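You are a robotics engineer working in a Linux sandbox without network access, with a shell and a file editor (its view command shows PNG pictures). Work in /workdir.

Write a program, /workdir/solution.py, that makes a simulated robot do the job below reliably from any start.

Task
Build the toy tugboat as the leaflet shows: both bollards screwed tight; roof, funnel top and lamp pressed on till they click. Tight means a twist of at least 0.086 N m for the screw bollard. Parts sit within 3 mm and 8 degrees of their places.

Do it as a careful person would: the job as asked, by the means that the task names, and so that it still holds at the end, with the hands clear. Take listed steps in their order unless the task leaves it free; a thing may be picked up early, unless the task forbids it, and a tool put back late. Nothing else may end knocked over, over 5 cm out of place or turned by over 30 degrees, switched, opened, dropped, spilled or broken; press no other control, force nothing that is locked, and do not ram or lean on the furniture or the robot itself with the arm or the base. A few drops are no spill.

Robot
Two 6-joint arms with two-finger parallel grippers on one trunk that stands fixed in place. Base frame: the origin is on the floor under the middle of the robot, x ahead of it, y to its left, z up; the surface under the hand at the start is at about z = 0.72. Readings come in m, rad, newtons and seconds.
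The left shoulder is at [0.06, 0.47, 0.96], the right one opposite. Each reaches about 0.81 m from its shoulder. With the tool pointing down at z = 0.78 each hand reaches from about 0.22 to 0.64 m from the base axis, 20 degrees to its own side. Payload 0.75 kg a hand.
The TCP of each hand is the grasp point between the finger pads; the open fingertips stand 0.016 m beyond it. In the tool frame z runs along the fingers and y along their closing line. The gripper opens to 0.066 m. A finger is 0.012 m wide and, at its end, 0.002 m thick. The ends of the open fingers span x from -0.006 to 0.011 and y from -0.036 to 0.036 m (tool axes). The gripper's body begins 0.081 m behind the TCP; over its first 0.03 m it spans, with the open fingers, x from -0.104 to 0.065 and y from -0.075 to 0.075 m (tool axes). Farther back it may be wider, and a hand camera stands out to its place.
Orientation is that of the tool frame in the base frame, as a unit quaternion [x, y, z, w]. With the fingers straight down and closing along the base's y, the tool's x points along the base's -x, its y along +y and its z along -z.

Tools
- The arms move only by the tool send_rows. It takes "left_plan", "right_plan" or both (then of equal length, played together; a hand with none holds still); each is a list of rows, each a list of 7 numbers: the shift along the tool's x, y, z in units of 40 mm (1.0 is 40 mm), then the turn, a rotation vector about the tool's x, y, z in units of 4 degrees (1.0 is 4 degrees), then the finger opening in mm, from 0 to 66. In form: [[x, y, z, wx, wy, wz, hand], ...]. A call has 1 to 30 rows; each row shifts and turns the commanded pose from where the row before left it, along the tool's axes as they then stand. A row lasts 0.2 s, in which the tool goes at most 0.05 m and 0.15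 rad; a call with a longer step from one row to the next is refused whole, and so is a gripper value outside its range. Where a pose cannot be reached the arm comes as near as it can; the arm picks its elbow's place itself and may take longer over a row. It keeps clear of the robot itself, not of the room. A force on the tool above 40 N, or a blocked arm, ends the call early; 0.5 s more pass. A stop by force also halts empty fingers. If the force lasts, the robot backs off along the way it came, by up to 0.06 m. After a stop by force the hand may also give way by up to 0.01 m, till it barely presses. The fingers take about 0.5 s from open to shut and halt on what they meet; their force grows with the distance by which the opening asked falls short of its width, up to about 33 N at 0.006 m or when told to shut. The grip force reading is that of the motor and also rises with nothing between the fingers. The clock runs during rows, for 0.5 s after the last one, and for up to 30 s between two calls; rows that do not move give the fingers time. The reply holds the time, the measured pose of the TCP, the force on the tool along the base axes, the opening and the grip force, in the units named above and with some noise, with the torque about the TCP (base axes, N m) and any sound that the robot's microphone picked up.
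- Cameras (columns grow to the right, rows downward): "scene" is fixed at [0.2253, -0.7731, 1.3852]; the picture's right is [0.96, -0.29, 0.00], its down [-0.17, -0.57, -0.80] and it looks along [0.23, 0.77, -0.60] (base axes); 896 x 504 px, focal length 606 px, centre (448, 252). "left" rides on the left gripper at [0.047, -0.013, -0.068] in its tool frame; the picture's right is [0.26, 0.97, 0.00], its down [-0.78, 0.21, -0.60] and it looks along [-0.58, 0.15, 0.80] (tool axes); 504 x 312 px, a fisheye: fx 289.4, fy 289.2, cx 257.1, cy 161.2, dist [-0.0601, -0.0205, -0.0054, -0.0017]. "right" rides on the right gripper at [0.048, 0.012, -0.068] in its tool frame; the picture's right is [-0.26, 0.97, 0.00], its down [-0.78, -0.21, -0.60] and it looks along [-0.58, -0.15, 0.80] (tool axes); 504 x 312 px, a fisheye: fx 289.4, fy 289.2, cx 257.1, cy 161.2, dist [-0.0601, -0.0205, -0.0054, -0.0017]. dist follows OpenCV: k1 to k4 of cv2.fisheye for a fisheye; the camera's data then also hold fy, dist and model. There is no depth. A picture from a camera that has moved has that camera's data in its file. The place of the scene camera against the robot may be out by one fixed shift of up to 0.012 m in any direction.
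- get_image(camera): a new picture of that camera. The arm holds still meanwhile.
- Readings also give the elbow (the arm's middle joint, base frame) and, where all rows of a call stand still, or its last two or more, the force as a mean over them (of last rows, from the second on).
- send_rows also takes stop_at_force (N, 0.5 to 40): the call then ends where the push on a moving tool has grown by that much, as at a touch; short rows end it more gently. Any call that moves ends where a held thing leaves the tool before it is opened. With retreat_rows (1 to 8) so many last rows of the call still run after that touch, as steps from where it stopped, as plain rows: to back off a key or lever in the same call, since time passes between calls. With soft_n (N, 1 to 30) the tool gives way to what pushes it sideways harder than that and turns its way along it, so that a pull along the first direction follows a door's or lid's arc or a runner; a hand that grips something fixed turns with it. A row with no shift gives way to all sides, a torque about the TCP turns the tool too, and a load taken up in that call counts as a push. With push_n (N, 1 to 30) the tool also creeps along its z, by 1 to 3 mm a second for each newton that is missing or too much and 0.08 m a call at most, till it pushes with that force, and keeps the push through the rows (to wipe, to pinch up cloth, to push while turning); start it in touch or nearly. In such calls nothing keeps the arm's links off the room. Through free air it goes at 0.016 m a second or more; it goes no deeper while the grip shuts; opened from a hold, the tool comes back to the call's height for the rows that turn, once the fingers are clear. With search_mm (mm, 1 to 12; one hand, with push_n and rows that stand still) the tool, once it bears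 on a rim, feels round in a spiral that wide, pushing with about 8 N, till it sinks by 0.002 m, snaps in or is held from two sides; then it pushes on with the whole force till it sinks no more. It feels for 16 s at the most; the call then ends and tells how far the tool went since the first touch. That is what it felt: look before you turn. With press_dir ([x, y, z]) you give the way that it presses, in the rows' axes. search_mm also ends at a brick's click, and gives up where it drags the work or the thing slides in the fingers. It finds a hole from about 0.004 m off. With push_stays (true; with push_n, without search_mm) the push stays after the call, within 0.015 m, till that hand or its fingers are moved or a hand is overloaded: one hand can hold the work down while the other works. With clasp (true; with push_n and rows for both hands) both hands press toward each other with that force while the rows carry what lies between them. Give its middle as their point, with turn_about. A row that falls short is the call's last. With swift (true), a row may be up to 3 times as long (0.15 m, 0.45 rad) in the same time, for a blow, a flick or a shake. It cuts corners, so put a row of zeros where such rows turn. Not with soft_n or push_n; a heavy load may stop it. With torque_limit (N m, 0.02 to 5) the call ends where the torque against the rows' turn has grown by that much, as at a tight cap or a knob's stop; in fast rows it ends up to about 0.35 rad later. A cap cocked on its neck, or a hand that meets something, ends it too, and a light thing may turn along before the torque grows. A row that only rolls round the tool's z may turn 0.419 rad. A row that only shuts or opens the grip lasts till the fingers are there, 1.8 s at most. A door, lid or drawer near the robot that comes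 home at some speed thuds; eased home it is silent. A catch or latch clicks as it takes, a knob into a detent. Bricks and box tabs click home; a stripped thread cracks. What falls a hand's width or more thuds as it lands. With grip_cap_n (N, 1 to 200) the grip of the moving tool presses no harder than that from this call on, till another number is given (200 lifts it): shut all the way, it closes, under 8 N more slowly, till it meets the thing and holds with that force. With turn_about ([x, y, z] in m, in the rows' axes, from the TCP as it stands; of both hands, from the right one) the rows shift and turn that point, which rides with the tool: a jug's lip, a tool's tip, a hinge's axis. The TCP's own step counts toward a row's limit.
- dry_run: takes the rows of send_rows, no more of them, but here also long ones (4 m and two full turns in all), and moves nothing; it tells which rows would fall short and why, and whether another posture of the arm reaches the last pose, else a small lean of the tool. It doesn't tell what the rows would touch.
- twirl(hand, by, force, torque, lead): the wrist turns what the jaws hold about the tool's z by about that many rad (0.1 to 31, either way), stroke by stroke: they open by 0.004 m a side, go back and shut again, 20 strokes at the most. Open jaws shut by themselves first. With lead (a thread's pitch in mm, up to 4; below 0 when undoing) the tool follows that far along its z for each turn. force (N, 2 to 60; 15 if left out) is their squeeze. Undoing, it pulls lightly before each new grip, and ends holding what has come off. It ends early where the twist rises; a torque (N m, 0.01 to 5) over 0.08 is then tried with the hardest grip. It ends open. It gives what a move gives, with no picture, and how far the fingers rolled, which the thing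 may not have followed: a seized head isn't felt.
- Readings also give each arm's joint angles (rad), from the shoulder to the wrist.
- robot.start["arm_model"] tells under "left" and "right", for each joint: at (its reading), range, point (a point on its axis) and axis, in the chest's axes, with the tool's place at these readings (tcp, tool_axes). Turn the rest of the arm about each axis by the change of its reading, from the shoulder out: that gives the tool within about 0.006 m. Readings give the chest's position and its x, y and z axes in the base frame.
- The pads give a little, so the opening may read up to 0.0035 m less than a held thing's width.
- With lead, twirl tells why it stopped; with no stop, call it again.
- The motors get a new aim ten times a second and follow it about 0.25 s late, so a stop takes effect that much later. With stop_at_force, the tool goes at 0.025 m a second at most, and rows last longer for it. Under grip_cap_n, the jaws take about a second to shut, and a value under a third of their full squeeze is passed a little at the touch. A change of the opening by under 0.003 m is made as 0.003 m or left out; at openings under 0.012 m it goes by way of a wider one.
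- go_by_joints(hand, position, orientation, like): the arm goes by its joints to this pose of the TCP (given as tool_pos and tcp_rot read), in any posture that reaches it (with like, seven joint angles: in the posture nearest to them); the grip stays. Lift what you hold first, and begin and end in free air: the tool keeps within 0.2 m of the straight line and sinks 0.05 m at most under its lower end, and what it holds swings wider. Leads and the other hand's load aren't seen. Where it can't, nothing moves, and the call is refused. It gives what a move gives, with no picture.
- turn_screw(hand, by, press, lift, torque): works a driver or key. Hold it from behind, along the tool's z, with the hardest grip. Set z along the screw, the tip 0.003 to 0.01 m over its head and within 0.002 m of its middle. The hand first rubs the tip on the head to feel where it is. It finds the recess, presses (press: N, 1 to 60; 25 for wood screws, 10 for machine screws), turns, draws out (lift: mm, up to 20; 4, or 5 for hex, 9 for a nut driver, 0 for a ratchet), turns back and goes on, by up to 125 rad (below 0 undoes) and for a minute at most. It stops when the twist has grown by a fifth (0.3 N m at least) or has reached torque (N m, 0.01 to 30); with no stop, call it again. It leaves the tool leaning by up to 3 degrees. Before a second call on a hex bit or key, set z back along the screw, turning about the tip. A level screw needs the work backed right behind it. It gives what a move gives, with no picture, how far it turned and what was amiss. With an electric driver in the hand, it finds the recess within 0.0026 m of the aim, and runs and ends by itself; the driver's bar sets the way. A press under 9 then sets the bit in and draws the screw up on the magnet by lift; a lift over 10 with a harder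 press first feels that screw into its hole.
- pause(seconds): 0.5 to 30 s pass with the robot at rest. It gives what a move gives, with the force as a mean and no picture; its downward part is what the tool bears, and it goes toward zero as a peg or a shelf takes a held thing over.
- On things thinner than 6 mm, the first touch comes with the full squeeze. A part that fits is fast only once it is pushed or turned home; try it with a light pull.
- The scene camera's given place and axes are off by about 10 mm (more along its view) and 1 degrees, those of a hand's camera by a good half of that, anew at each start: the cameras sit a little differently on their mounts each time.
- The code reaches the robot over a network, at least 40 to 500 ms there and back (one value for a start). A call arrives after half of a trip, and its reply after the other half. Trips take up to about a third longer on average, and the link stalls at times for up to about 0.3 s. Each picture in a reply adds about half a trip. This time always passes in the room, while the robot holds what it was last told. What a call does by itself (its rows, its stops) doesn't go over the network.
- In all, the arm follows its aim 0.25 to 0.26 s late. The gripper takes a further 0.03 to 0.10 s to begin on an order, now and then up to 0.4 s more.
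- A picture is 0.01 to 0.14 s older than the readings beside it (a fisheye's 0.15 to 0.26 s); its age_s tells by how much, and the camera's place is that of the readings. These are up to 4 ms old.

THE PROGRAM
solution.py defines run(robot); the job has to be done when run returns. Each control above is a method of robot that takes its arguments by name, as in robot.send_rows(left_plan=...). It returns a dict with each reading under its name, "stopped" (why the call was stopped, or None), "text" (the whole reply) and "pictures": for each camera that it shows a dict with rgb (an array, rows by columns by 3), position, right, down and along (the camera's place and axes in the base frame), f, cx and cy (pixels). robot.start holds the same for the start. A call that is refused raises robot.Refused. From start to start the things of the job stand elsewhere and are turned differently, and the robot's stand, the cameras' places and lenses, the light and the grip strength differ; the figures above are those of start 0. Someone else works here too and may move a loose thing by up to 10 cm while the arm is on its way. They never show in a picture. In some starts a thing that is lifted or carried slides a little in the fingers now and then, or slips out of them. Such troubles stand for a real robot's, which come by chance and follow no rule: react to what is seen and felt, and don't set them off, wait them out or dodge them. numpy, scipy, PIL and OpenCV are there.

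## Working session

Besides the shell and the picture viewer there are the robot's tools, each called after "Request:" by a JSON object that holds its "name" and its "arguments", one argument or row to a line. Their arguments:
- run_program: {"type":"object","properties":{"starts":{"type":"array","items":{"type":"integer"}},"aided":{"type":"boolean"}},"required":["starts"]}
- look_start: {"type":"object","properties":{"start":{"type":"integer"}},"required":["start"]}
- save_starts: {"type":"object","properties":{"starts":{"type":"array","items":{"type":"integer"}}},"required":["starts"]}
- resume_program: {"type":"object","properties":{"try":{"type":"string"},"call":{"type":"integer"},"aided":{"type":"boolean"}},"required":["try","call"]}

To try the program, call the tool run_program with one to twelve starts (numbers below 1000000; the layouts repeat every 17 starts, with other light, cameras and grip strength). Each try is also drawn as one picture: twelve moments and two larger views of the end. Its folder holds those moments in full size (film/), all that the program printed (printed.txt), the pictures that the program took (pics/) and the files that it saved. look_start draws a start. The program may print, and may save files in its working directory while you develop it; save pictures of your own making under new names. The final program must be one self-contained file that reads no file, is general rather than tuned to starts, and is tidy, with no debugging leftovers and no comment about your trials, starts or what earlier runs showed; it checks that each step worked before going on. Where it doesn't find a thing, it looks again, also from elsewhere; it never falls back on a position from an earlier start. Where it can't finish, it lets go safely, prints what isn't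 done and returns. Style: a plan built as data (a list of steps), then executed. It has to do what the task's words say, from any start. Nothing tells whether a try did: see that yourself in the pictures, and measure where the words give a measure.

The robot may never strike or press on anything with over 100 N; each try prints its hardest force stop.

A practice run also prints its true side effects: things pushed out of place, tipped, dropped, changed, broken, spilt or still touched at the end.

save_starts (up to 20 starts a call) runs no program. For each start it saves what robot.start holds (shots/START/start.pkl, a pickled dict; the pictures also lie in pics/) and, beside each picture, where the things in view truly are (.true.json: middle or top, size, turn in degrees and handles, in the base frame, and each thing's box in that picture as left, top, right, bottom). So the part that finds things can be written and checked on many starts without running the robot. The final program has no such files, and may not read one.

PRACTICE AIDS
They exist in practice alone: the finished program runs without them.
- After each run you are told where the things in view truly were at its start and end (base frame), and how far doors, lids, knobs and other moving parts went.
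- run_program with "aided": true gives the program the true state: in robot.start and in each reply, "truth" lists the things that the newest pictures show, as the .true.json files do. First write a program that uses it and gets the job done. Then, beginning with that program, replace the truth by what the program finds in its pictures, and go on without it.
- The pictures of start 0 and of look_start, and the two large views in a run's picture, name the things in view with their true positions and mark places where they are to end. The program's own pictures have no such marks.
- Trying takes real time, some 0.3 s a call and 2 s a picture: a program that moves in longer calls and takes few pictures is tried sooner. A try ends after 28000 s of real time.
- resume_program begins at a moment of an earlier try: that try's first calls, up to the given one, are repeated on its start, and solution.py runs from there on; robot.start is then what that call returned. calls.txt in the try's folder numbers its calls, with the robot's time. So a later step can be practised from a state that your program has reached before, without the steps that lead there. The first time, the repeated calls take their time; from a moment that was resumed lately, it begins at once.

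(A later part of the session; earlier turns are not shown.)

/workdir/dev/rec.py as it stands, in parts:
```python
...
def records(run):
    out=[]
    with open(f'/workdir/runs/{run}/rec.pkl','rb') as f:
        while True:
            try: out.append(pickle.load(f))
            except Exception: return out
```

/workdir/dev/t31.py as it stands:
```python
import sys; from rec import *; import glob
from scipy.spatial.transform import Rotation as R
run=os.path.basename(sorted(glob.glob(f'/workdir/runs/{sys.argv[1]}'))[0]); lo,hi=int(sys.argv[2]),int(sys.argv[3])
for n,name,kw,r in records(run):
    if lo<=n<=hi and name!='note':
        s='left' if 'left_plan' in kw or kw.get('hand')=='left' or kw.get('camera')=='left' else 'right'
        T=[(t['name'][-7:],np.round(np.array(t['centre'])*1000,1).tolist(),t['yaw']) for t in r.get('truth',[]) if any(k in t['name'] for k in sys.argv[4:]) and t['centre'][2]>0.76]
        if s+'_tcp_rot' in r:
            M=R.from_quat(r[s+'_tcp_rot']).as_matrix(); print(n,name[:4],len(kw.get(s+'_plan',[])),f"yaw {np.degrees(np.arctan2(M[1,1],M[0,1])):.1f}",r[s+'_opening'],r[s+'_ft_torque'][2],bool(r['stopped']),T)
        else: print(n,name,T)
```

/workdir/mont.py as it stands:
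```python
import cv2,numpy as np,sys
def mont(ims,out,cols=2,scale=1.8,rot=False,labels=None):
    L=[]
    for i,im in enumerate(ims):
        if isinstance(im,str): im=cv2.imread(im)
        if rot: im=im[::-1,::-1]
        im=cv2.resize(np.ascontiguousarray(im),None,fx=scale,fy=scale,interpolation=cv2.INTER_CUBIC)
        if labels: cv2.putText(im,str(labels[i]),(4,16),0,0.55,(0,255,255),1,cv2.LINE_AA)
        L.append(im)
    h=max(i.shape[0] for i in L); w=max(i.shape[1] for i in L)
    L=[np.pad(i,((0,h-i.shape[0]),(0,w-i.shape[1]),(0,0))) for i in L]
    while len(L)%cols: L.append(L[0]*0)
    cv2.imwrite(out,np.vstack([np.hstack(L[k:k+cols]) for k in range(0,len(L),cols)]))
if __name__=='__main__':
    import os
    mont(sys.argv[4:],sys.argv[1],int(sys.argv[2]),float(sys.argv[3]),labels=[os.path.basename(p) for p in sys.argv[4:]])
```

View /workdir/v/a.png

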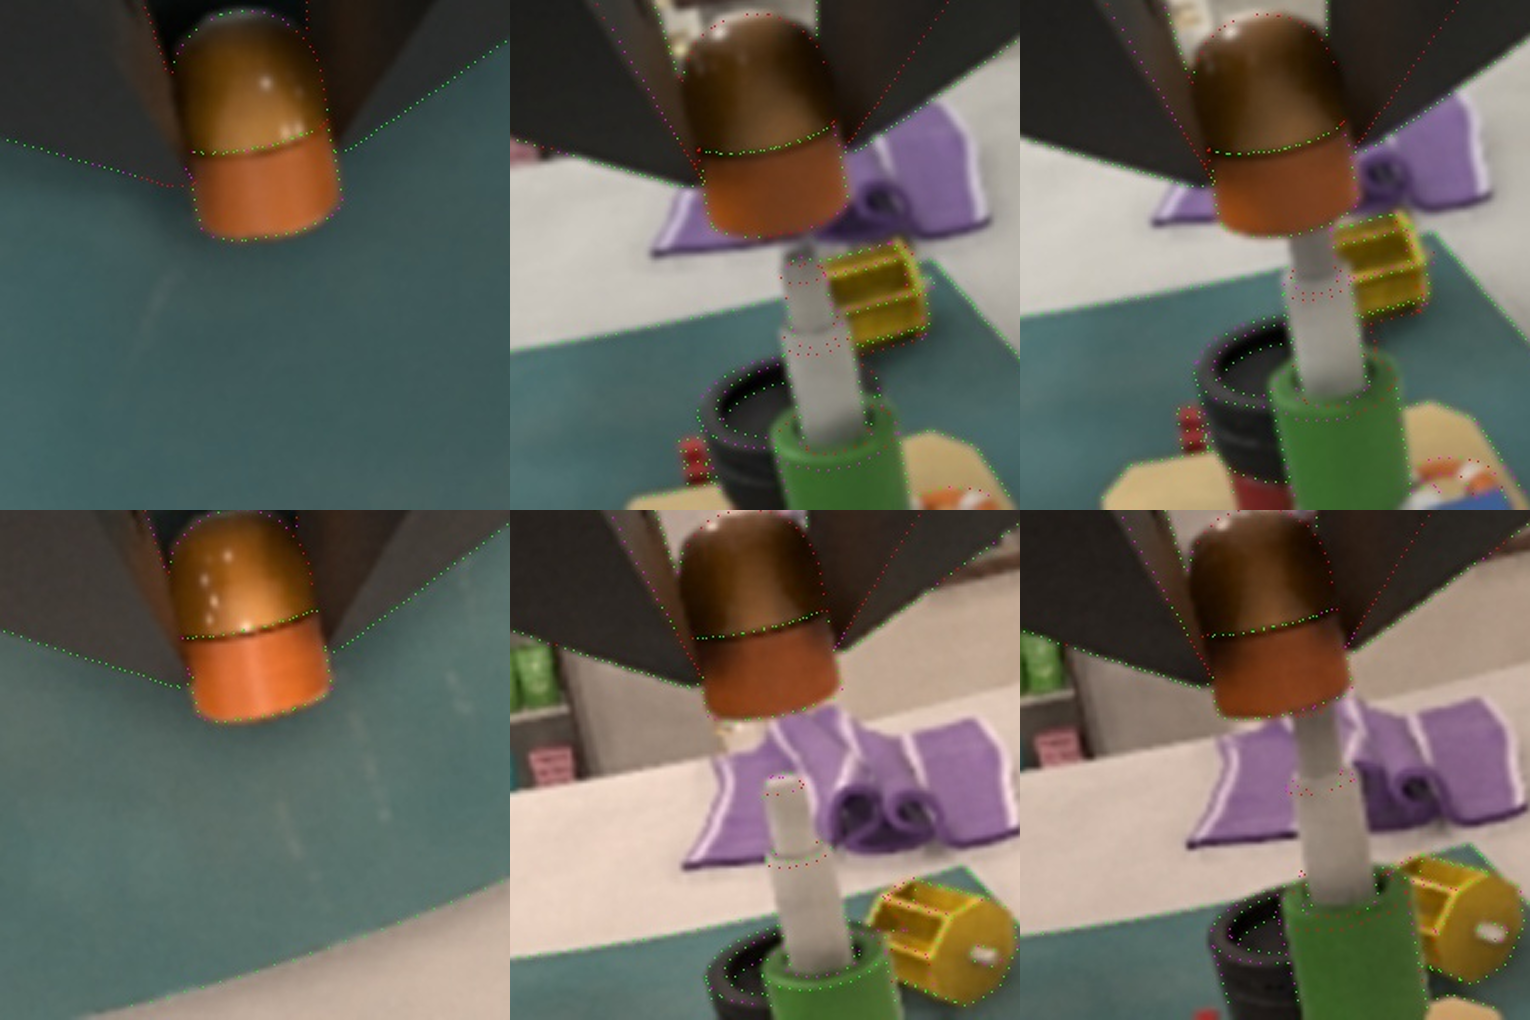

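```bash
cd /workdir/dev; cat > t32.py <<'E'
"""circles needed per step"""
import sys,glob,re,collections
T=collections.defaultdict(list)
for f in sorted(glob.glob(f'/workdir/runs/{sys.argv[1]}*/log.txt')):
    step=None;c=0
    for l in open(f):
        w=l.split()
        if len(w)<2: continue
        if w[1]=='STEP': step=' '.join(w[2:]); c=0
        elif w[1]=='steer' and float(w[3])>0: c+=1
        elif w[1]=='put': T[step].append(f"{c}{'' if w[2]=='True' else 'X'}"); c=0
for k,v in T.items(): print(f'{k:24s}',' '.join(v))
E
python3 t32.py 029; cd ..; for s in 7 14; do sed -n '/STEP pennant/,/STEP lamp/p' runs/029_start$s/log.txt | grep -v "  look\|steer" | cut -c1-150; done; cd dev; python3 t31.py 029_start7 850 990 pennant | awk '{k=$NF; if(k!=p) print; p=k}'
```

```text
aft ballast weight       1 0 0 1 0 0 1 0
fore ballast weight      1 0 1 0 1 0 0
deck                     1 1 1 1 1 1 1 1
aft bollard              0 0 0 0 0 1 2 1
fore bollard             0 0 1 1 0 0 1 0
port barrel              0 1 0 0 1 0 0 0
starboard barrel         0 0 0 0 0 1 1 0
port life ring           1 0 0 2 0 0 0 1
starboard life ring      2 0 0 0 1 1 0 1
cabin                    0 1 2 1 1 0 1
lower red funnel ring    0 3 4 3 2 0 1
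white funnel ring        1 7 1 1 0 4 1
upper red funnel ring    1 1 1 3 1 2 1
funnel top               0 1 1 2 0 0
wheelhouse               1 1 0 0 1 1 1
roof                     1 3 1 1 1 10 1
mast                     3 10X 1 1 3 1 1
pennant                  5 3 1 1 3 9 4 1
lamp                     3 0 0 10X 2X 0X 7 10X 1 0
paddle wheel             1 0 0 0 0 0 0 0
 853 STEP pennant
 853 pennant right tilt -35.00 toll 3.12 
 861   gripped 13.20 14.00 0.19 1.01
 862     in hand 3 0.66 [0.1 -0.3 -0.0 -0.3 0.0 0.2]
 867     in hand 1 0.42 [0.1 -0.0 0.2 0.3 -0.4 0.1]
 867     in hand 7 0.44 [0.1 0.1 -0.6 0.5 -1.5 -0.4]
 869     in hand 1 0.34 [0.0 -0.0 0.1 0.1 -0.2 -0.1]
 869     in hand 7 0.38 [-0.0 0.1 -0.5 0.3 -0.8 -0.8]
 881   put True 1.56 1.45
 883   opened 30.60 30.20 [-0.0 -0.2 -0.1]
 885   sits? [54.5 62.0 57.6] 1.18 5.10 1.90 None/boat/[-2.2 0.9 0.4] o0885
 888   sits? [61.3 62.5 64.1] 1.48 4.24 2.36 None/boat/[-1.4 1.5 0.1] o0888
 888 !! setback pennant the pennant does not sit in its place
 889 STEP pennant
 892   sits? [76.4 71.5 76.5] 1.61 1.41 1.30 None/boat/[-1.3 1.6 0.1] o0892
 895   sits? [81.5 75.4 80.7] 1.57 1.74 1.64 None/boat/[-1.1 1.9 -0.3] o0895
 895 time pennant 1830 real 2734 cpu 103
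 895 == saved pennant
 895 STEP lamp
1031 STEP pennant
1031 pennant right tilt -35.00 toll 2.27 
1038   gripped 13.50 14.00 1.00 1.36
1039     in hand 3 0.68 [1.1 -0.3 -0.0 -0.1 0.1 -0.9]
1044     in hand 1 0.30 [0.2 0.1 -0.1 -0.1 -0.0 -0.1]
1044     in hand 7 0.41 [0.5 0.3 -1.0 0.1 -1.5 -0.0]
1046     in hand 1 0.37 [0.0 0.0 0.0 0.0 -0.0 -0.1]
1046     in hand 7 0.39 [0.1 -0.1 0.8 -0.1 -0.2 -0.0]
1061   put True 2.14 1.45
1063   opened 29.90 30.50 [0.4 -0.4 -0.3]
1065   sits? [105.9 109.3 58.6] 0.87 4.53 9.17 None/boat/[-2.4 0.9 1.4] o1065
1068   sits? [106.9 103.5 76.7] 1.91 1.65 9.30 None/boat/[-1.2 1.7 1.0] o1068
1068 !! setback pennant the pennant does not sit in its place
1069 STEP pennant
1072   sits? [112.9 88.7 115.0] 1.40 1.27 9.70 None/boat/[-0.6 2.1 0.6] o1072
1075   sits? [117.7 102.7 122.4] 1.76 1.49 8.95 None/boat/[-1.6 2.2 1.3] o1075
1075 pennant right tilt -39.69 toll 3.35 
1083   gripped 13.50 14.00 0.93 1.31
1084     in hand 3 0.54 [0.1 0.0 -0.0 -0.1 0.0 -0.5]
1088     in hand 1 0.54 [0.1 0.0 -0.1 -0.6 -0.1 0.0]
1090     in hand 1 0.57 [0.1 0.0 -0.0 -0.3 -0.2 -0.1]
1106   put True 1.66 0.74
1108   opened 30.40 30.50 [1.0 -0.2 -0.4]
1110   sits? [101.3 101.2 105.0] 0.45 2.46 1.06 None/boat/[-3.0 0.6 1.3] o1110
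1113   sits? [100.2 99.0 99.6] 0.47 1.52 1.03 None/boat/[-2.0 1.2 1.1] o1113
1113 time pennant 2166 real 3169 cpu 116
1113 == saved pennant
1113 STEP lamp
850 get_image []
863 send 5 yaw 158.3 0.0132 0.01 False [('pennant', [242.0, -386.0, 771.0], 65.0)]
865 send 30 yaw 4.8 0.0126 0.07 False [('pennant', [462.0, -142.0, 952.0], -108.0)]
866 send 3 yaw 3.8 0.0126 0.05 False [('pennant', [465.0, -142.0, 952.0], -109.0)]
873 send 5 yaw 3.4 0.0126 0.02 False [('pennant', [466.0, -140.0, 923.0], -110.0)]
874 send 5 yaw 3.7 0.0126 0.04 False [('pennant', [465.0, -140.0, 919.0], -109.0)]
876 send 5 yaw 3.4 0.0126 0.01 False [('pennant', [466.0, -141.0, 908.0], -110.0)]
877 send 5 yaw 3.8 0.0126 -0.01 False [('pennant', [465.0, -141.0, 903.0], -109.0)]
878 send 5 yaw 3.7 0.0126 0.02 False [('pennant', [467.0, -140.0, 898.0], -110.0)]
879 send 5 yaw 4.2 0.0126 0.04 False [('pennant', [464.0, -140.0, 893.0], -109.0)]
880 send 5 yaw 3.4 0.0126 0.02 False [('pennant', [468.0, -139.0, 892.0], -110.0)]
```

```bash
cd /workdir; python3 - <<'E'
import cv2,numpy as np,glob
def crop(run,n): return cv2.imread(f'/workdir/runs/{run}/o{n:04d}.jpg')
ims=[crop('029_start7',n) for n in (856,862,867,869,885,892)]
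ims=[cv2.resize(i[0:420,290:770],None,fx=1.1,fy=1.1,interpolation=cv2.INTER_CUBIC)[::-1,::-1] for i in ims]
cv2.imwrite('/workdir/v/a.png',np.vstack([np.hstack(ims[:3]),np.hstack(ims[3:])]))
E
for s in 0 13 14 15 16; do grep "STEP pennant" -A3 runs/029_start$s/log.txt | grep "tilt" | head -1;  sed -n '/STEP pennant/,/STEP lamp/p' runs/029_start$s/log.txt | grep "in hand\|sits\|gripped" | cut -c1-100 | head -8; done
```

```text
 940 pennant right tilt -30.00 toll 2.07 
 947   gripped 13.20 14.00 1.92 0.95
 948     in hand 3 0.72 [1.1 -0.1 -0.0 -0.2 -0.0 0.5]
 953     in hand 1 0.55 [-0.1 -0.1 -0.1 0.3 -0.0 0.2]
 953     in hand 7 0.56 [-0.2 0.1 -1.3 0.5 -1.0 0.1]
 955     in hand 1 0.54 [0.0 -0.0 -0.1 0.2 -0.0 -0.0]
 955     in hand 7 0.55 [0.1 -0.1 -0.1 0.3 0.6 0.1]
 965     in hand 1 0.52 [-0.0 -0.1 -0.1 0.1 0.0 0.1]
 965     in hand 7 0.54 [0.0 -0.2 0.5 0.1 1.4 0.3]
 845 pennant right tilt -25.00 toll 9.50 relay
 853   gripped 13.40 14.00 0.58 1.03
 854     in hand 3 0.64 [0.7 -0.1 -0.0 -0.2 0.0 -0.2]
 858     in hand 1 0.59 [0.1 0.0 0.1 -0.0 -0.0 -0.1]
 860     in hand 1 0.63 [-0.0 -0.0 0.1 -0.1 -0.0 0.1]
 878   gripped 13.40 14.00 0.85 0.90
 879     in hand 3 0.67 [-0.8 0.4 0.1 0.1 0.1 -0.0]
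 883     in hand 1 0.57 [0.1 -0.0 0.1 0.5 0.3 -0.2]
 885     in hand 1 0.61 [0.1 -0.0 0.0 0.2 0.2 -0.0]
1031 pennant right tilt -35.00 toll 2.27 
1038   gripped 13.50 14.00 1.00 1.36
1039     in hand 3 0.68 [1.1 -0.3 -0.0 -0.1 0.1 -0.9]
1044     in hand 1 0.30 [0.2 0.1 -0.1 -0.1 -0.0 -0.1]
1044     in hand 7 0.41 [0.5 0.3 -1.0 0.1 -1.5 -0.0]
1046     in hand 1 0.37 [0.0 0.0 0.0 0.0 -0.0 -0.1]
1046     in hand 7 0.39 [0.1 -0.1 0.8 -0.1 -0.2 -0.0]
1065   sits? [105.9 109.3 58.6] 0.87 4.53 9.17 None/boat/[-2.4 0.9 1.4] o1065
1068   sits? [106.9 103.5 76.7] 1.91 1.65 9.30 None/boat/[-1.2 1.7 1.0] o1068
 801 pennant right tilt 10.00 toll 1.46 
 809   gripped 13.30 14.00 1.31 0.34
 810     in hand 3 0.48 [-1.2 0.1 -0.0 0.0 0.1 -0.1]
 814     in hand 1 0.53 [0.1 0.0 0.1 0.1 0.0 -0.9]
 816     in hand 1 0.55 [0.0 -0.1 0.1 0.0 -0.2 -0.4]
 825     in hand 1 0.59 [-0.0 -0.0 0.1 -0.0 -0.2 -0.4]
 840   sits? [121.5 120.0 121.1] 0.33 1.54 0.66 None/boat/[-1.7 0.3 -0.4] o0840
 872 pennant right tilt -35.00 toll 2.42 
 880   gripped 13.20 14.00 0.85 0.87
 881     in hand 3 0.58 [1.0 -0.0 0.0 0.0 -0.0 0.2]
 885     in hand 1 0.56 [0.0 0.1 0.1 -0.5 -0.2 -0.2]
 887     in hand 1 0.58 [-0.0 0.0 0.1 -0.2 -0.3 -0.1]
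 897     in hand 1 0.56 [-0.0 0.0 0.0 -0.1 -0.4 -0.1]
 901     in hand 1 0.56 [0.0 -0.0 0.0 0.0 -0.2 -0.0]
 912     in hand 1 0.43 [-0.4 0.0 0.1 -0.1 0.0 0.0]
 912     in hand 7 0.55 [0.4 -0.2 2.6 -0.1 1.6 0.1]
```

View /workdir/v/a.png

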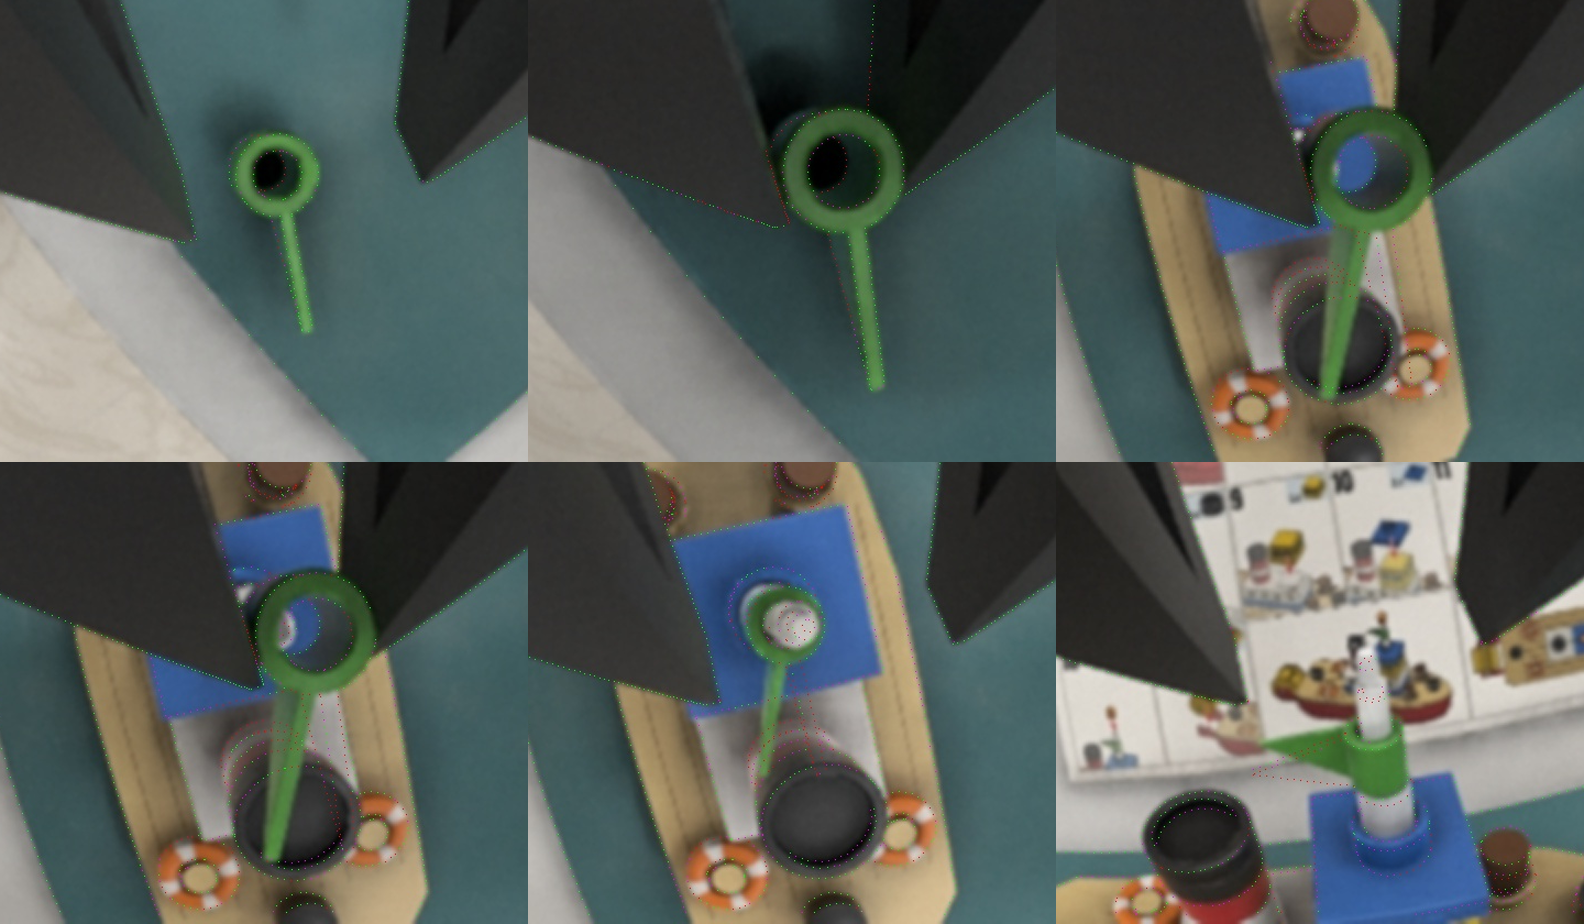

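```bash
cd /workdir/dev; cat > t33.py <<'E'
"""drops"""
import sys; from rec import *; import glob
for d in sorted(glob.glob(f'/workdir/runs/{sys.argv[1]}*')):
    run=os.path.basename(d)
    if not os.path.exists(d+'/rec.pkl'): continue
    R=[x for x in records(run) if x[1]!='note']
    for i,(n,name,kw,r) in enumerate(R):
        if r.get('stopped') and 'held thing' in r['stopped']:
            s='left' if 'left_plan' in kw or kw.get('hand')=='left' else 'right'
            prev=[x for x in R[:i] if s+'_tool_pos' in x[3] and x[1]!='get_image'][-1]
            g=[x for x in R[:i] if 'grip_cap_n' in x[2]][-1]
            rows=np.array(kw.get(s+'_plan',[[0]*7]))
            print(run,n,'t',r['clock'],r['stopped'][11:18],'of',len(rows),'gripped',g[0],'t',g[3]['clock'],g[3][s+'_tool_pos'],g[3][s+'_opening'],'grip',g[3][s+'_grip_force'],'before',prev[3][s+'_opening'],'now',r[s+'_tool_pos'],r.get('heard'),'maxstep',np.linalg.norm(rows[:,:3],axis=1).max().round(2))
E
python3 t33.py 029; python3 t33.py 02[5-7]
```

```text
029_start12 137 t 282.3 row 9 ( of 20 gripped 133 t 276.2 [0.5824, 0.323, 0.7563] 0.0273 grip 27.1 before 0.0273 now [0.5774, 0.1688, 0.852] thud maxstep 1.01
029_start12 282 t 522.3 row 4 ( of 14 gripped 278 t 518.3 [0.4992, 0.2237, 0.755] 0.0245 grip 26.8 before 0.0245 now [0.4957, 0.2228, 0.8365] None maxstep 0.79
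029_start12 780 t 1407.6 row 5 ( of 30 gripped 776 t 1401.6 [0.6579, -0.2927, 0.7661] 0.0549 grip 27.3 before 0.0549 now [0.6476, -0.2904, 0.884] thud maxstep 0.89
029_start14 153 t 265.3 row 6 ( of 7 gripped 151 t 262.0 [0.4116, 0.1396, 0.7495] 0.0273 grip 27.1 before 0.0273 now [0.4047, 0.128, 0.7771] None maxstep 0.51
029_start15 130 t 282.9 row 10  of 20 gripped 126 t 276.2 [0.5515, 0.3237, 0.7573] 0.0273 grip 33.5 before 0.0273 now [0.5308, 0.1605, 0.8341] None maxstep 0.99
029_start7 112 t 214.2 row 4 ( of 4 gripped 110 t 211.6 [0.4328, 0.1154, 0.7537] 0.0272 grip 26.9 before 0.0272 now [0.4327, 0.1161, 0.7835] None maxstep 0.43
025_start13 96 t 209.2 row 4 ( of 4 gripped 94 t 207.0 [0.3039, 0.0393, 0.7554] 0.0462 grip 24.6 before 0.0462 now [0.3039, 0.039, 0.7875] None maxstep 0.48
025_start16 247 t 527.4 row 1 ( of 3 gripped 225 t 488.2 [0.2965, -0.1415, 0.7508] 0.0313 grip 27.3 before 0.0311 now [0.4922, 0.0696, 0.8322] None maxstep 0.67
027_start12 66 t 119.3 row 9 ( of 20 gripped 63 t 114.0 [0.5816, 0.324, 0.7564] 0.0273 grip 26.9 before 0.0273 now [0.5766, 0.1703, 0.8559] thud maxstep 1.01
027_start12 717 t 1270.3 row 9 ( of 23 gripped 714 t 1265.5 [0.3958, 0.3163, 0.751] 0.0304 grip 27.3 before 0.0308 now [0.4746, 0.2008, 0.8588] thud maxstep 0.94
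027_start13 93 t 181.7 row 4 ( of 30 gripped 90 t 178.0 [0.489, 0.3762, 0.7552] 0.0272 grip 25.0 before 0.0272 now [0.4927, 0.3692, 0.8281] None maxstep 0.51
027_start15 393 t 901.9 row 1 ( of 1 gripped 385 t 890.8 [0.4553, -0.123, 0.8087] 0.0244 grip 16.8 before 0.0351 now [0.4542, -0.1235, 0.8155] None maxstep 0.0
027_start6 328 t 608.5 row 2 ( of 2 gripped 327 t 606.9 [0.5085, 0.1718, 0.81] 0.0205 grip 19.3 before 0.0205 now [0.5186, 0.1648, 0.8142] None maxstep 0.6
```

```bash
cd /workdir; awk '$1>=776 && $1<=830' runs/029_start12/log.txt | grep -v steer | cut -c1-150; echo; awk '$1>=126 && $1<=215' runs/029_start15/log.txt | grep -v "steer\|in hand\|  look" | cut -c1-150; ls runs/029_start12/o07[89]*.jpg runs/029_start12/film
```

```text
 776   gripped 54.90 55.70 0.62 1.57
 777     in hand 3 0.46 [-1.3 -0.0 -0.1 0.3 -0.8 0.2]
 777   look 0.98 trim [-0.7 0.1 -0.2 -0.0 -0.1 -0.0] host None/boat/[1.9 1.8 0.4] o0777
 780 !! setback cabin the right arm was stopped: stopped in row 5 (right hand): the held thing left the tool; the commanded pose is now the measured o
 782 STEP cabin
 791   seek [659.6 -293.6 743.0] [cabin] o0791 o0791 o0791
 802   seek [440.3 70.7 738.0] [cabin] o0802 o0802 o0802
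 802   doubtful cabin 0.53 [300.7 -77.8 748.4] 90.00
 813   seek [300.7 -77.8 748.4] [cabin] o0813 o0813 o0813
 824   seek [640.3 70.7 738.0] [cabin] o0824 o0824 o0824
 824   doubtful cabin 0.65 [708.8 173.6 763.9] 0.00
 824   doubtful cabin 0.61 [730.8 44.2 763.9] 0.00
 824   doubtful cabin 0.58 [710.1 107.5 763.9] 0.00
 824   doubtful cabin 0.53 [681.1 -11.0 755.9] 90.00

 126   gripped 27.30 27.70 1.18 0.25
 130 !! setback aft ballast weight the left arm was stopped: stopped in row 10 (left hand): the held thing left the tool; the commanded pose is now th
 132 STEP aft ballast weight
 143   seek [525.6 163.7 743.0] [ballast weight] o0143 o0143 o0143
 143   found ballast weight 1.08 [623.6 213.7 730.1] 0.00
 143 ballast weight left tilt 5.00 toll 0.69 
 150   gripped 27.30 27.70 1.00 0.52
 162   put True -0.68 0.35
 164   opened 44.10 44.30 [0.4 -1.0 0.3]
 166   sits? [138.7 138.1 138.1] 0.77 -0.67 0.88 None/boat/[-0.2 -0.3 0.2] o0166
 166 time aft ballast weight 347 real 495 cpu 75
 166 == saved aft ballast weight
 166 STEP fore ballast weight
 166 !! setback fore ballast weight there is no way to grip the ballast weight
 167 STEP fore ballast weight
 167 !! setback fore ballast weight there is no way to grip the ballast weight
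 168 STEP fore ballast weight
 168 !! setback fore ballast weight there is no way to grip the ballast weight
 168 !!!! FAILED fore ballast weight fore ballast weight keeps going wrong
 169 time fore ballast weight 353 real 500 cpu 76
 169 == saved fore ballast weight
 169 STEP deck
 169 deck right tilt 10.00 toll 0.34 
 179   gripped 46.10 46.20 0.67 0.03
 197   put True 0.47 0.52
 199   opened 63.20 63.10 [0.8 0.6 -0.0]
 201   sits? [141.4 141.6 141.5] 0.84 0.08 0.24 None/boat/[-0.3 0.1 0.2] o0201
 201 time deck 413 real 568 cpu 79
 201 == saved deck
 201 STEP aft bollard
 201 bollard left tilt -5.00 toll 0.42 
 211   gripped 24.40 25.10 0.95 -0.37
runs/029_start12/o0791.jpg

runs/029_start12/film:
00_0s.png
01_49s.png
02_101s.png
03_206s.png
04_345s.png
05_523s.png
06_845s.png
07_1043s.png
08_1287s.png
09_1584s.png
10_1957s.png
11_2370s.png
```

```bash
cd /workdir; python3 mont.py v/a.png 2 0.8 runs/029_start12/o0791.jpg runs/029_start15/o0143.jpg runs/029_start12/film/11_2370s.png runs/029_start15/film/11*.png; ls runs/029_start12/pics | tail -3; ls runs/029_start12/pics | grep -c .
```

```text
995_left.png
998_left.json
998_left.png
512
```

View /workdir/v/a.png

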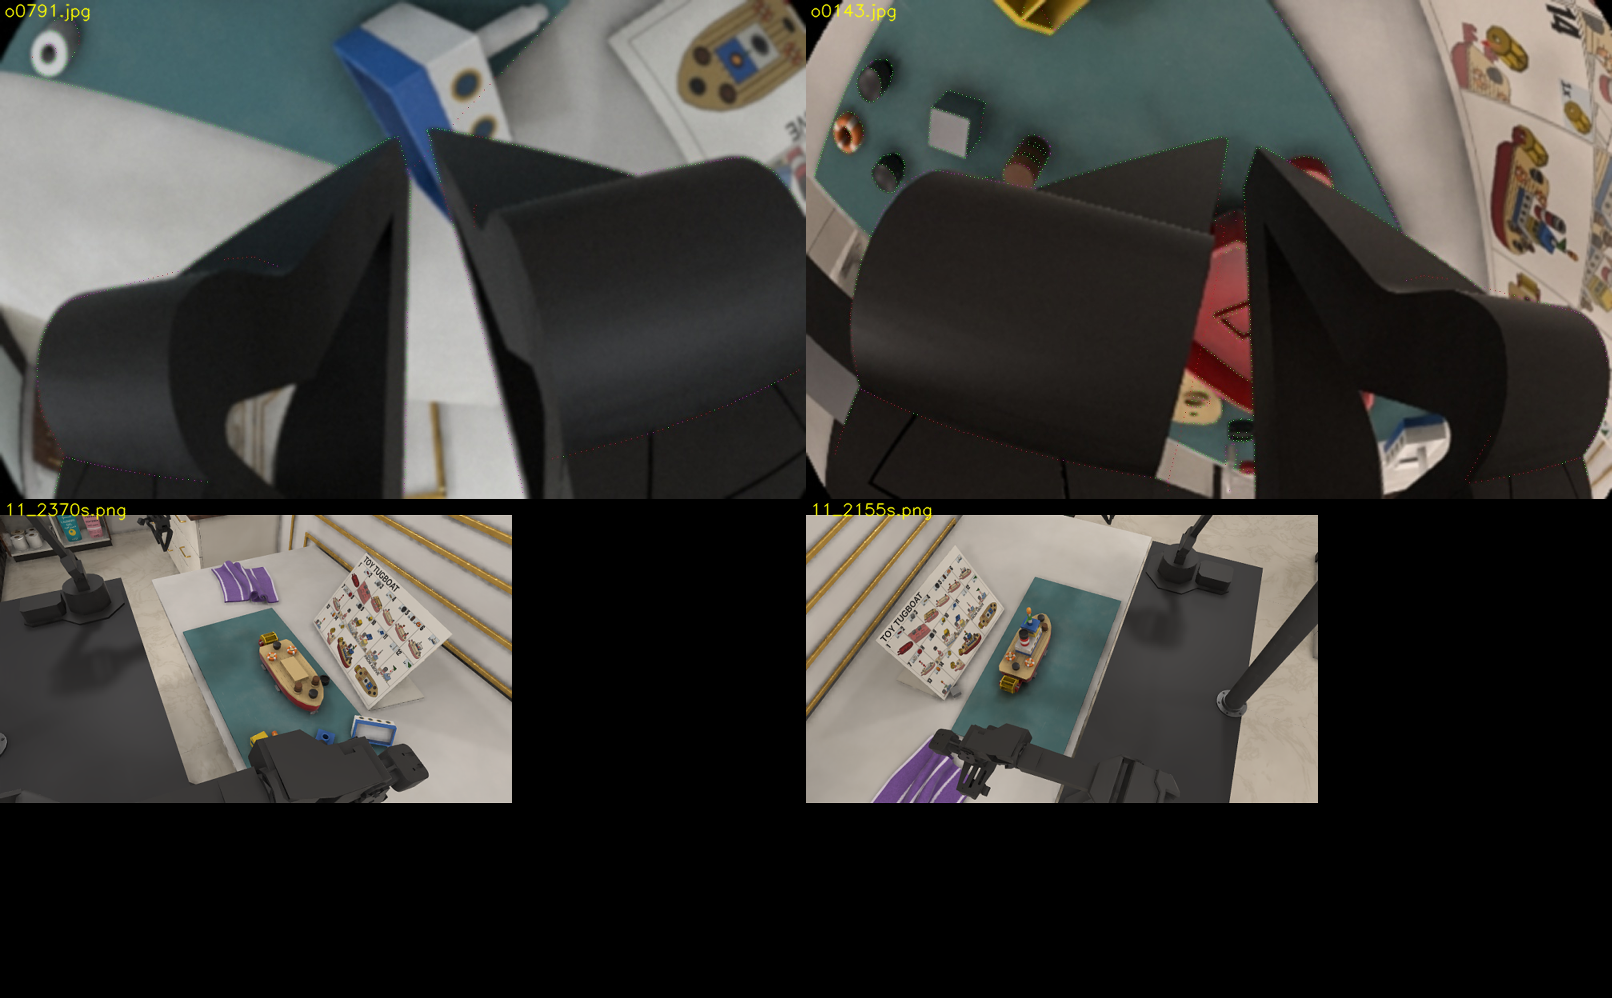

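```bash
cd /workdir; grep -v "steer\|in hand\|  look\|opened\|found\|saved\|stroke" runs/029_start6/log.txt | awk '$1<=330 || ($1>=900 && $1<=1420)' | cut -c1-170 | head -130
```

```text
  78 time survey 112 real 170 cpu 25
  78 red funnel ring push left 45.00 [10.3 38.3 6.9] [0.0 40.0 0.0] toll 4.41 at [0.0 -17.4 6.1]
  88   pushed 0.02 [-1.6 -3.6 3.3] [3.8 -3.5 0.3]
 100   seek [601.3 88.7 743.0] [red funnel ring] o0100 o0100 o0100
 100 red funnel ring push left 25.00 [9.7 -33.5 10.3] [6.9 39.4 0.0] toll 2.69 at [-3.0 -17.1 6.4]
 109   pushed 1.11 [0.1 -2.8 3.3] [4.7 -2.3 -1.2]
 121   seek [607.6 117.5 743.0] [red funnel ring] o0121 o0121 o0121
 121 red funnel ring left tilt 20.00 toll 11.33 relay
 127   gripped 28.80 29.60 1.11 0.57
 141 funnel top push right 40.00 [4.9 -1.3 14.7] [-6.9 -39.4 0.0] toll 7.66 at [-0.6 -3.7 4.9]
 156   pushed 0.75 [0.5 -1.4 0.3] [3.9 3.0 -2.9]
 168   seek [594.4 -45.5 743.0] [funnel top] o0168 o0168 o0168
 168 funnel top push right 45.00 [8.0 0.0 14.3] [-6.9 -39.4 0.0] toll 7.52 at [-1.1 -6.5 4.8]
 176   pushed 6.41 [-0.2 0.8 6.8] [3.6 3.0 -1.9]
 188   seek [592.7 -45.6 743.0] [funnel top] o0188 o0188 o0188
 188 funnel top push right 40.00 [4.9 -1.3 14.7] [6.9 -39.4 0.0] toll 7.51 at [0.6 -3.7 4.9]
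 199   pushed 0.85 [-1.0 -0.7 1.7] [4.7 3.2 -1.6]
 211   seek [606.2 -45.8 743.0] [funnel top] o0211 o0211 o0211
 211 funnel top push right 40.00 [7.6 0.5 14.8] [-13.7 -37.6 0.0] toll 7.16 at [-2.3 -6.3 4.8]
 225   pushed 1.43 [0.4 0.2 2.0] [3.6 3.9 -2.8]
 237   seek [590.3 -47.5 743.0] [funnel top] o0237 o0237 o0237
 237 funnel top push right 40.00 [7.6 0.5 14.8] [-13.7 -37.6 0.0] toll 7.30 at [-2.3 -6.3 4.8]
 245   pushed 10.14 [0.6 1.8 11.3] [4.5 3.3 -3.0]
 257   seek [586.8 -50.8 743.0] [funnel top] o0257 o0257 o0257
 257 funnel top push right 40.00 [7.6 0.8 14.6] [-6.9 -39.4 0.0] toll 6.94 at [-0.9 -4.9 4.8]
 266   pushed 8.02 [0.5 0.2 8.1] [4.1 2.5 -1.4]
 278   seek [593.7 -52.7 743.0] [funnel top] o0278 o0278 o0278
 278 funnel top push right 40.00 [7.6 0.8 14.6] [-6.9 -39.4 0.0] toll 6.91 at [-0.9 -4.9 4.8]
 288   pushed 2.75 [0.3 0.8 3.3] [3.8 3.4 -3.0]
 300   seek [593.6 -53.3 743.0] [funnel top] o0300 o0300 o0300
 300 funnel top push right 35.00 [-0.2 -0.6 14.9] [-6.9 -39.4 0.0] toll 6.77 at [-1.1 -6.0 4.7]
 312   pushed 1.05 [1.6 -0.2 1.9] [4.7 2.5 -2.2]
 324   seek [589.7 -53.6 743.0] [funnel top] o0324 o0324 o0324
 324 funnel top push right 35.00 [-0.2 -0.6 14.9] [-0.0 -40.0 0.0] toll 6.53 at [0.0 -6.1 4.7]
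 910   put True 0.19 0.91
 914   sits? [110.2 110.7 109.2] 0.50 0.30 1.23 None/boat/[0.5 0.3 -1.0] o0914
 914 time lower red funnel ring 1845 real 2653 cpu 248
 914 STEP white funnel ring
 914 white funnel ring right tilt 45.00 toll 2.98 
 923   gripped 28.60 29.60 0.15 0.92
 947   put True 1.35 0.52
 951   sits? [113.8 111.1 114.0] 1.43 0.70 2.70 None/boat/[0.3 0.2 -1.1] o0951
 951 time white funnel ring 1918 real 2768 cpu 252
 951 STEP upper red funnel ring
 951 red funnel ring right tilt 45.00 toll 2.70 
 960   gripped 28.50 29.60 0.41 0.62
 977   put True 2.32 0.54
 981   sits? [129.7 68.7 131.5] 0.49 0.90 1.02 None/boat/[0.5 0.2 -1.0] o0981
 981 time upper red funnel ring 1976 real 2846 cpu 255
 981 STEP funnel top
 981 funnel top push right 40.00 [-0.2 -1.1 14.6] [6.9 -39.4 0.0] toll 6.61 at [0.9 -4.9 4.8]
 991   pushed 2.79 [0.1 1.1 4.0] [5.2 2.8 -2.1]
1003   seek [602.6 -56.6 743.0] [funnel top] o1003 o1003 o1003
1003 funnel top push right 50.00 [8.2 0.0 14.2] [13.7 -37.6 0.0] toll 6.59 at [2.3 -6.3 4.7]
1014   pushed 3.68 [-1.5 -1.1 2.9] [4.4 2.2 -2.3]
1026   seek [610.6 -57.6 743.0] [funnel top] o1026 o1026 o1026
1026 funnel top push right 40.00 [7.6 -0.5 14.8] [17.5 -30.3 0.0] toll 5.99 at [3.3 -5.8 4.8]
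1033   pushed 11.74 [-1.6 2.2 11.3] [4.2 2.4 -1.3]
1045   seek [614.6 -52.0 743.0] [funnel top] o1045 o1045 o1045
1045 funnel top push right 50.00 [8.2 0.0 14.2] [-0.0 -40.0 0.0] toll 6.20 at [0.0 -6.7 4.7]
1053   pushed 8.00 [-0.3 -0.7 10.2] [5.5 3.0 -2.0]
1065   seek [597.3 -61.6 743.0] [funnel top] o1065 o1065 o1065
1065 funnel top push right 50.00 [8.2 0.0 14.2] [6.9 -39.4 0.0] toll 6.36 at [1.2 -6.6 4.7]
1073   pushed 4.55 [2.1 1.6 6.2] [4.4 2.0 -2.3]
1085   seek [604.3 -61.0 743.0] [funnel top] o1085 o1085 o1085
1085 funnel top push right 50.00 [8.2 0.0 14.2] [6.1 -34.5 0.0] toll 6.13 at [1.2 -6.6 4.7]
1097   pushed 4.18 [2.5 1.5 5.2] [4.3 2.4 -2.5]
1109   seek [602.8 -58.3 743.0] [funnel top] o1109 o1109 o1109
1109 funnel top push right 50.00 [8.2 0.0 14.2] [-0.0 -40.0 0.0] toll 6.03 at [0.0 -6.7 4.7]
1120   pushed 1.95 [-0.4 0.4 1.6] [4.2 2.1 -2.5]
1132   seek [596.1 -63.6 743.0] [funnel top] o1132 o1132 o1132
1132 funnel top push right 40.00 [7.6 -0.5 14.8] [12.0 -32.9 0.0] toll 5.33 at [2.3 -6.3 4.8]
1144   pushed 1.13 [0.1 1.1 -0.0] [5.1 2.6 -2.0]
1156   seek [607.2 -58.5 743.0] [funnel top] o1156 o1156 o1156
1156 !! setback funnel top the funnel top cannot be gripped the right way
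1158 STEP funnel top
1158 funnel top push right 40.00 [7.6 -0.5 14.8] [12.0 -32.9 0.0] toll 5.36 at [2.3 -6.3 4.8]
1169   pushed 6.45 [0.7 1.1 6.7] [5.6 4.0 -2.7]
1181   seek [608.3 -60.1 743.0] [funnel top] o1181 o1181 o1181
1181 funnel top push right 40.00 [7.6 -0.5 14.8] [12.0 -32.9 0.0] toll 5.34 at [2.3 -6.3 4.8]
1188   pushed 10.65 [-1.1 -0.0 9.9] [5.8 2.6 -1.7]
1200   seek [608.5 -60.9 743.0] [funnel top] o1200 o1200 o1200
1200 funnel top push right 40.00 [7.6 -0.5 14.8] [17.5 -30.3 0.0] toll 5.43 at [3.3 -5.8 4.8]
1210   pushed 1.44 [-2.8 1.8 0.2] [4.4 3.5 -2.2]
1222   seek [614.0 -58.4 743.0] [funnel top] o1222 o1222 o1222
1222 funnel top push right 40.00 [7.6 -0.5 14.8] [6.1 -34.5 0.0] toll 5.32 at [1.2 -6.6 4.8]
1232   pushed 7.74 [1.0 1.4 9.9] [4.9 2.8 -2.4]
1244   seek [603.4 -64.1 743.0] [funnel top] o1244 o1244 o1244
1244 funnel top right tilt 50.00 toll 6.18 
1252 !! setback funnel top the fingers did not get down beside the funnel top
1253 STEP funnel top
1253 funnel top push right 45.00 [-0.0 -1.7 14.0] [-20.0 -34.6 0.0] toll 5.80 at [-1.7 -3.0 4.9]
1263   pushed 5.54 [1.1 -0.3 5.2] [3.6 2.6 -2.5]
1275   seek [577.5 -64.4 743.0] [funnel top] o1275 o1275 o1275
1275 funnel top push right 40.00 [7.6 -0.5 14.8] [-6.9 -39.4 0.0] toll 5.67 at [-1.2 -6.6 4.8]
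1287   pushed 1.42 [-0.0 1.8 2.6] [5.1 2.3 -1.4]
1299   seek [591.8 -68.3 743.0] [funnel top] o1299 o1299 o1299
1299 funnel top push right 40.00 [7.6 -0.5 14.8] [12.0 -32.9 0.0] toll 5.34 at [2.3 -6.3 4.8]
1313   pushed 1.63 [-0.3 2.1 4.2] [5.8 3.2 -2.2]
1325   seek [609.2 -65.6 743.0] [funnel top] o1325 o1325 o1325
1325 funnel top push right 50.00 [-3.7 -38.6 7.2] [17.5 -30.3 0.0] toll 4.12 at [-9.2 15.9 8.3]
1335   pushed 7.24 [-1.8 -0.1 6.4] [5.1 2.8 -1.2]
1347   seek [616.8 -64.7 743.0] [funnel top] o1347 o1347 o1347
1347 funnel top right tilt 45.00 toll 7.91 
1354 !! setback funnel top the fingers did not get down beside the funnel top
1354 !!!! FAILED funnel top funnel top keeps going wrong
1356 time funnel top 2848 real 3719 cpu 490
1356 STEP wheelhouse
1356 wheelhouse right tilt -45.00 toll 4.14 
1364   gripped 40.90 42.00 0.43 0.90
1380   put True 1.25 1.59
1384   sits? [117.5 118.0 120.5] 1.04 1.05 0.78 None/boat/[0.5 0.2 -1.0] o1384
1384 time wheelhouse 2901 real 3799 cpu 493
1384 STEP roof
1384 roof right tilt -40.00 toll 2.69 
1392   gripped 51.20 51.50 1.52 1.84
1417   press 8 4.11 1.57 [0.5 0.5 8.4] {}
1418   press 13 3.97 1.85 [1.4 0.6 10.7] {}
1419   press 18 3.27 2.96 [3.5 3.3 13.6] {'heard': 'snap'}
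1419   put True 3.27 2.96
```

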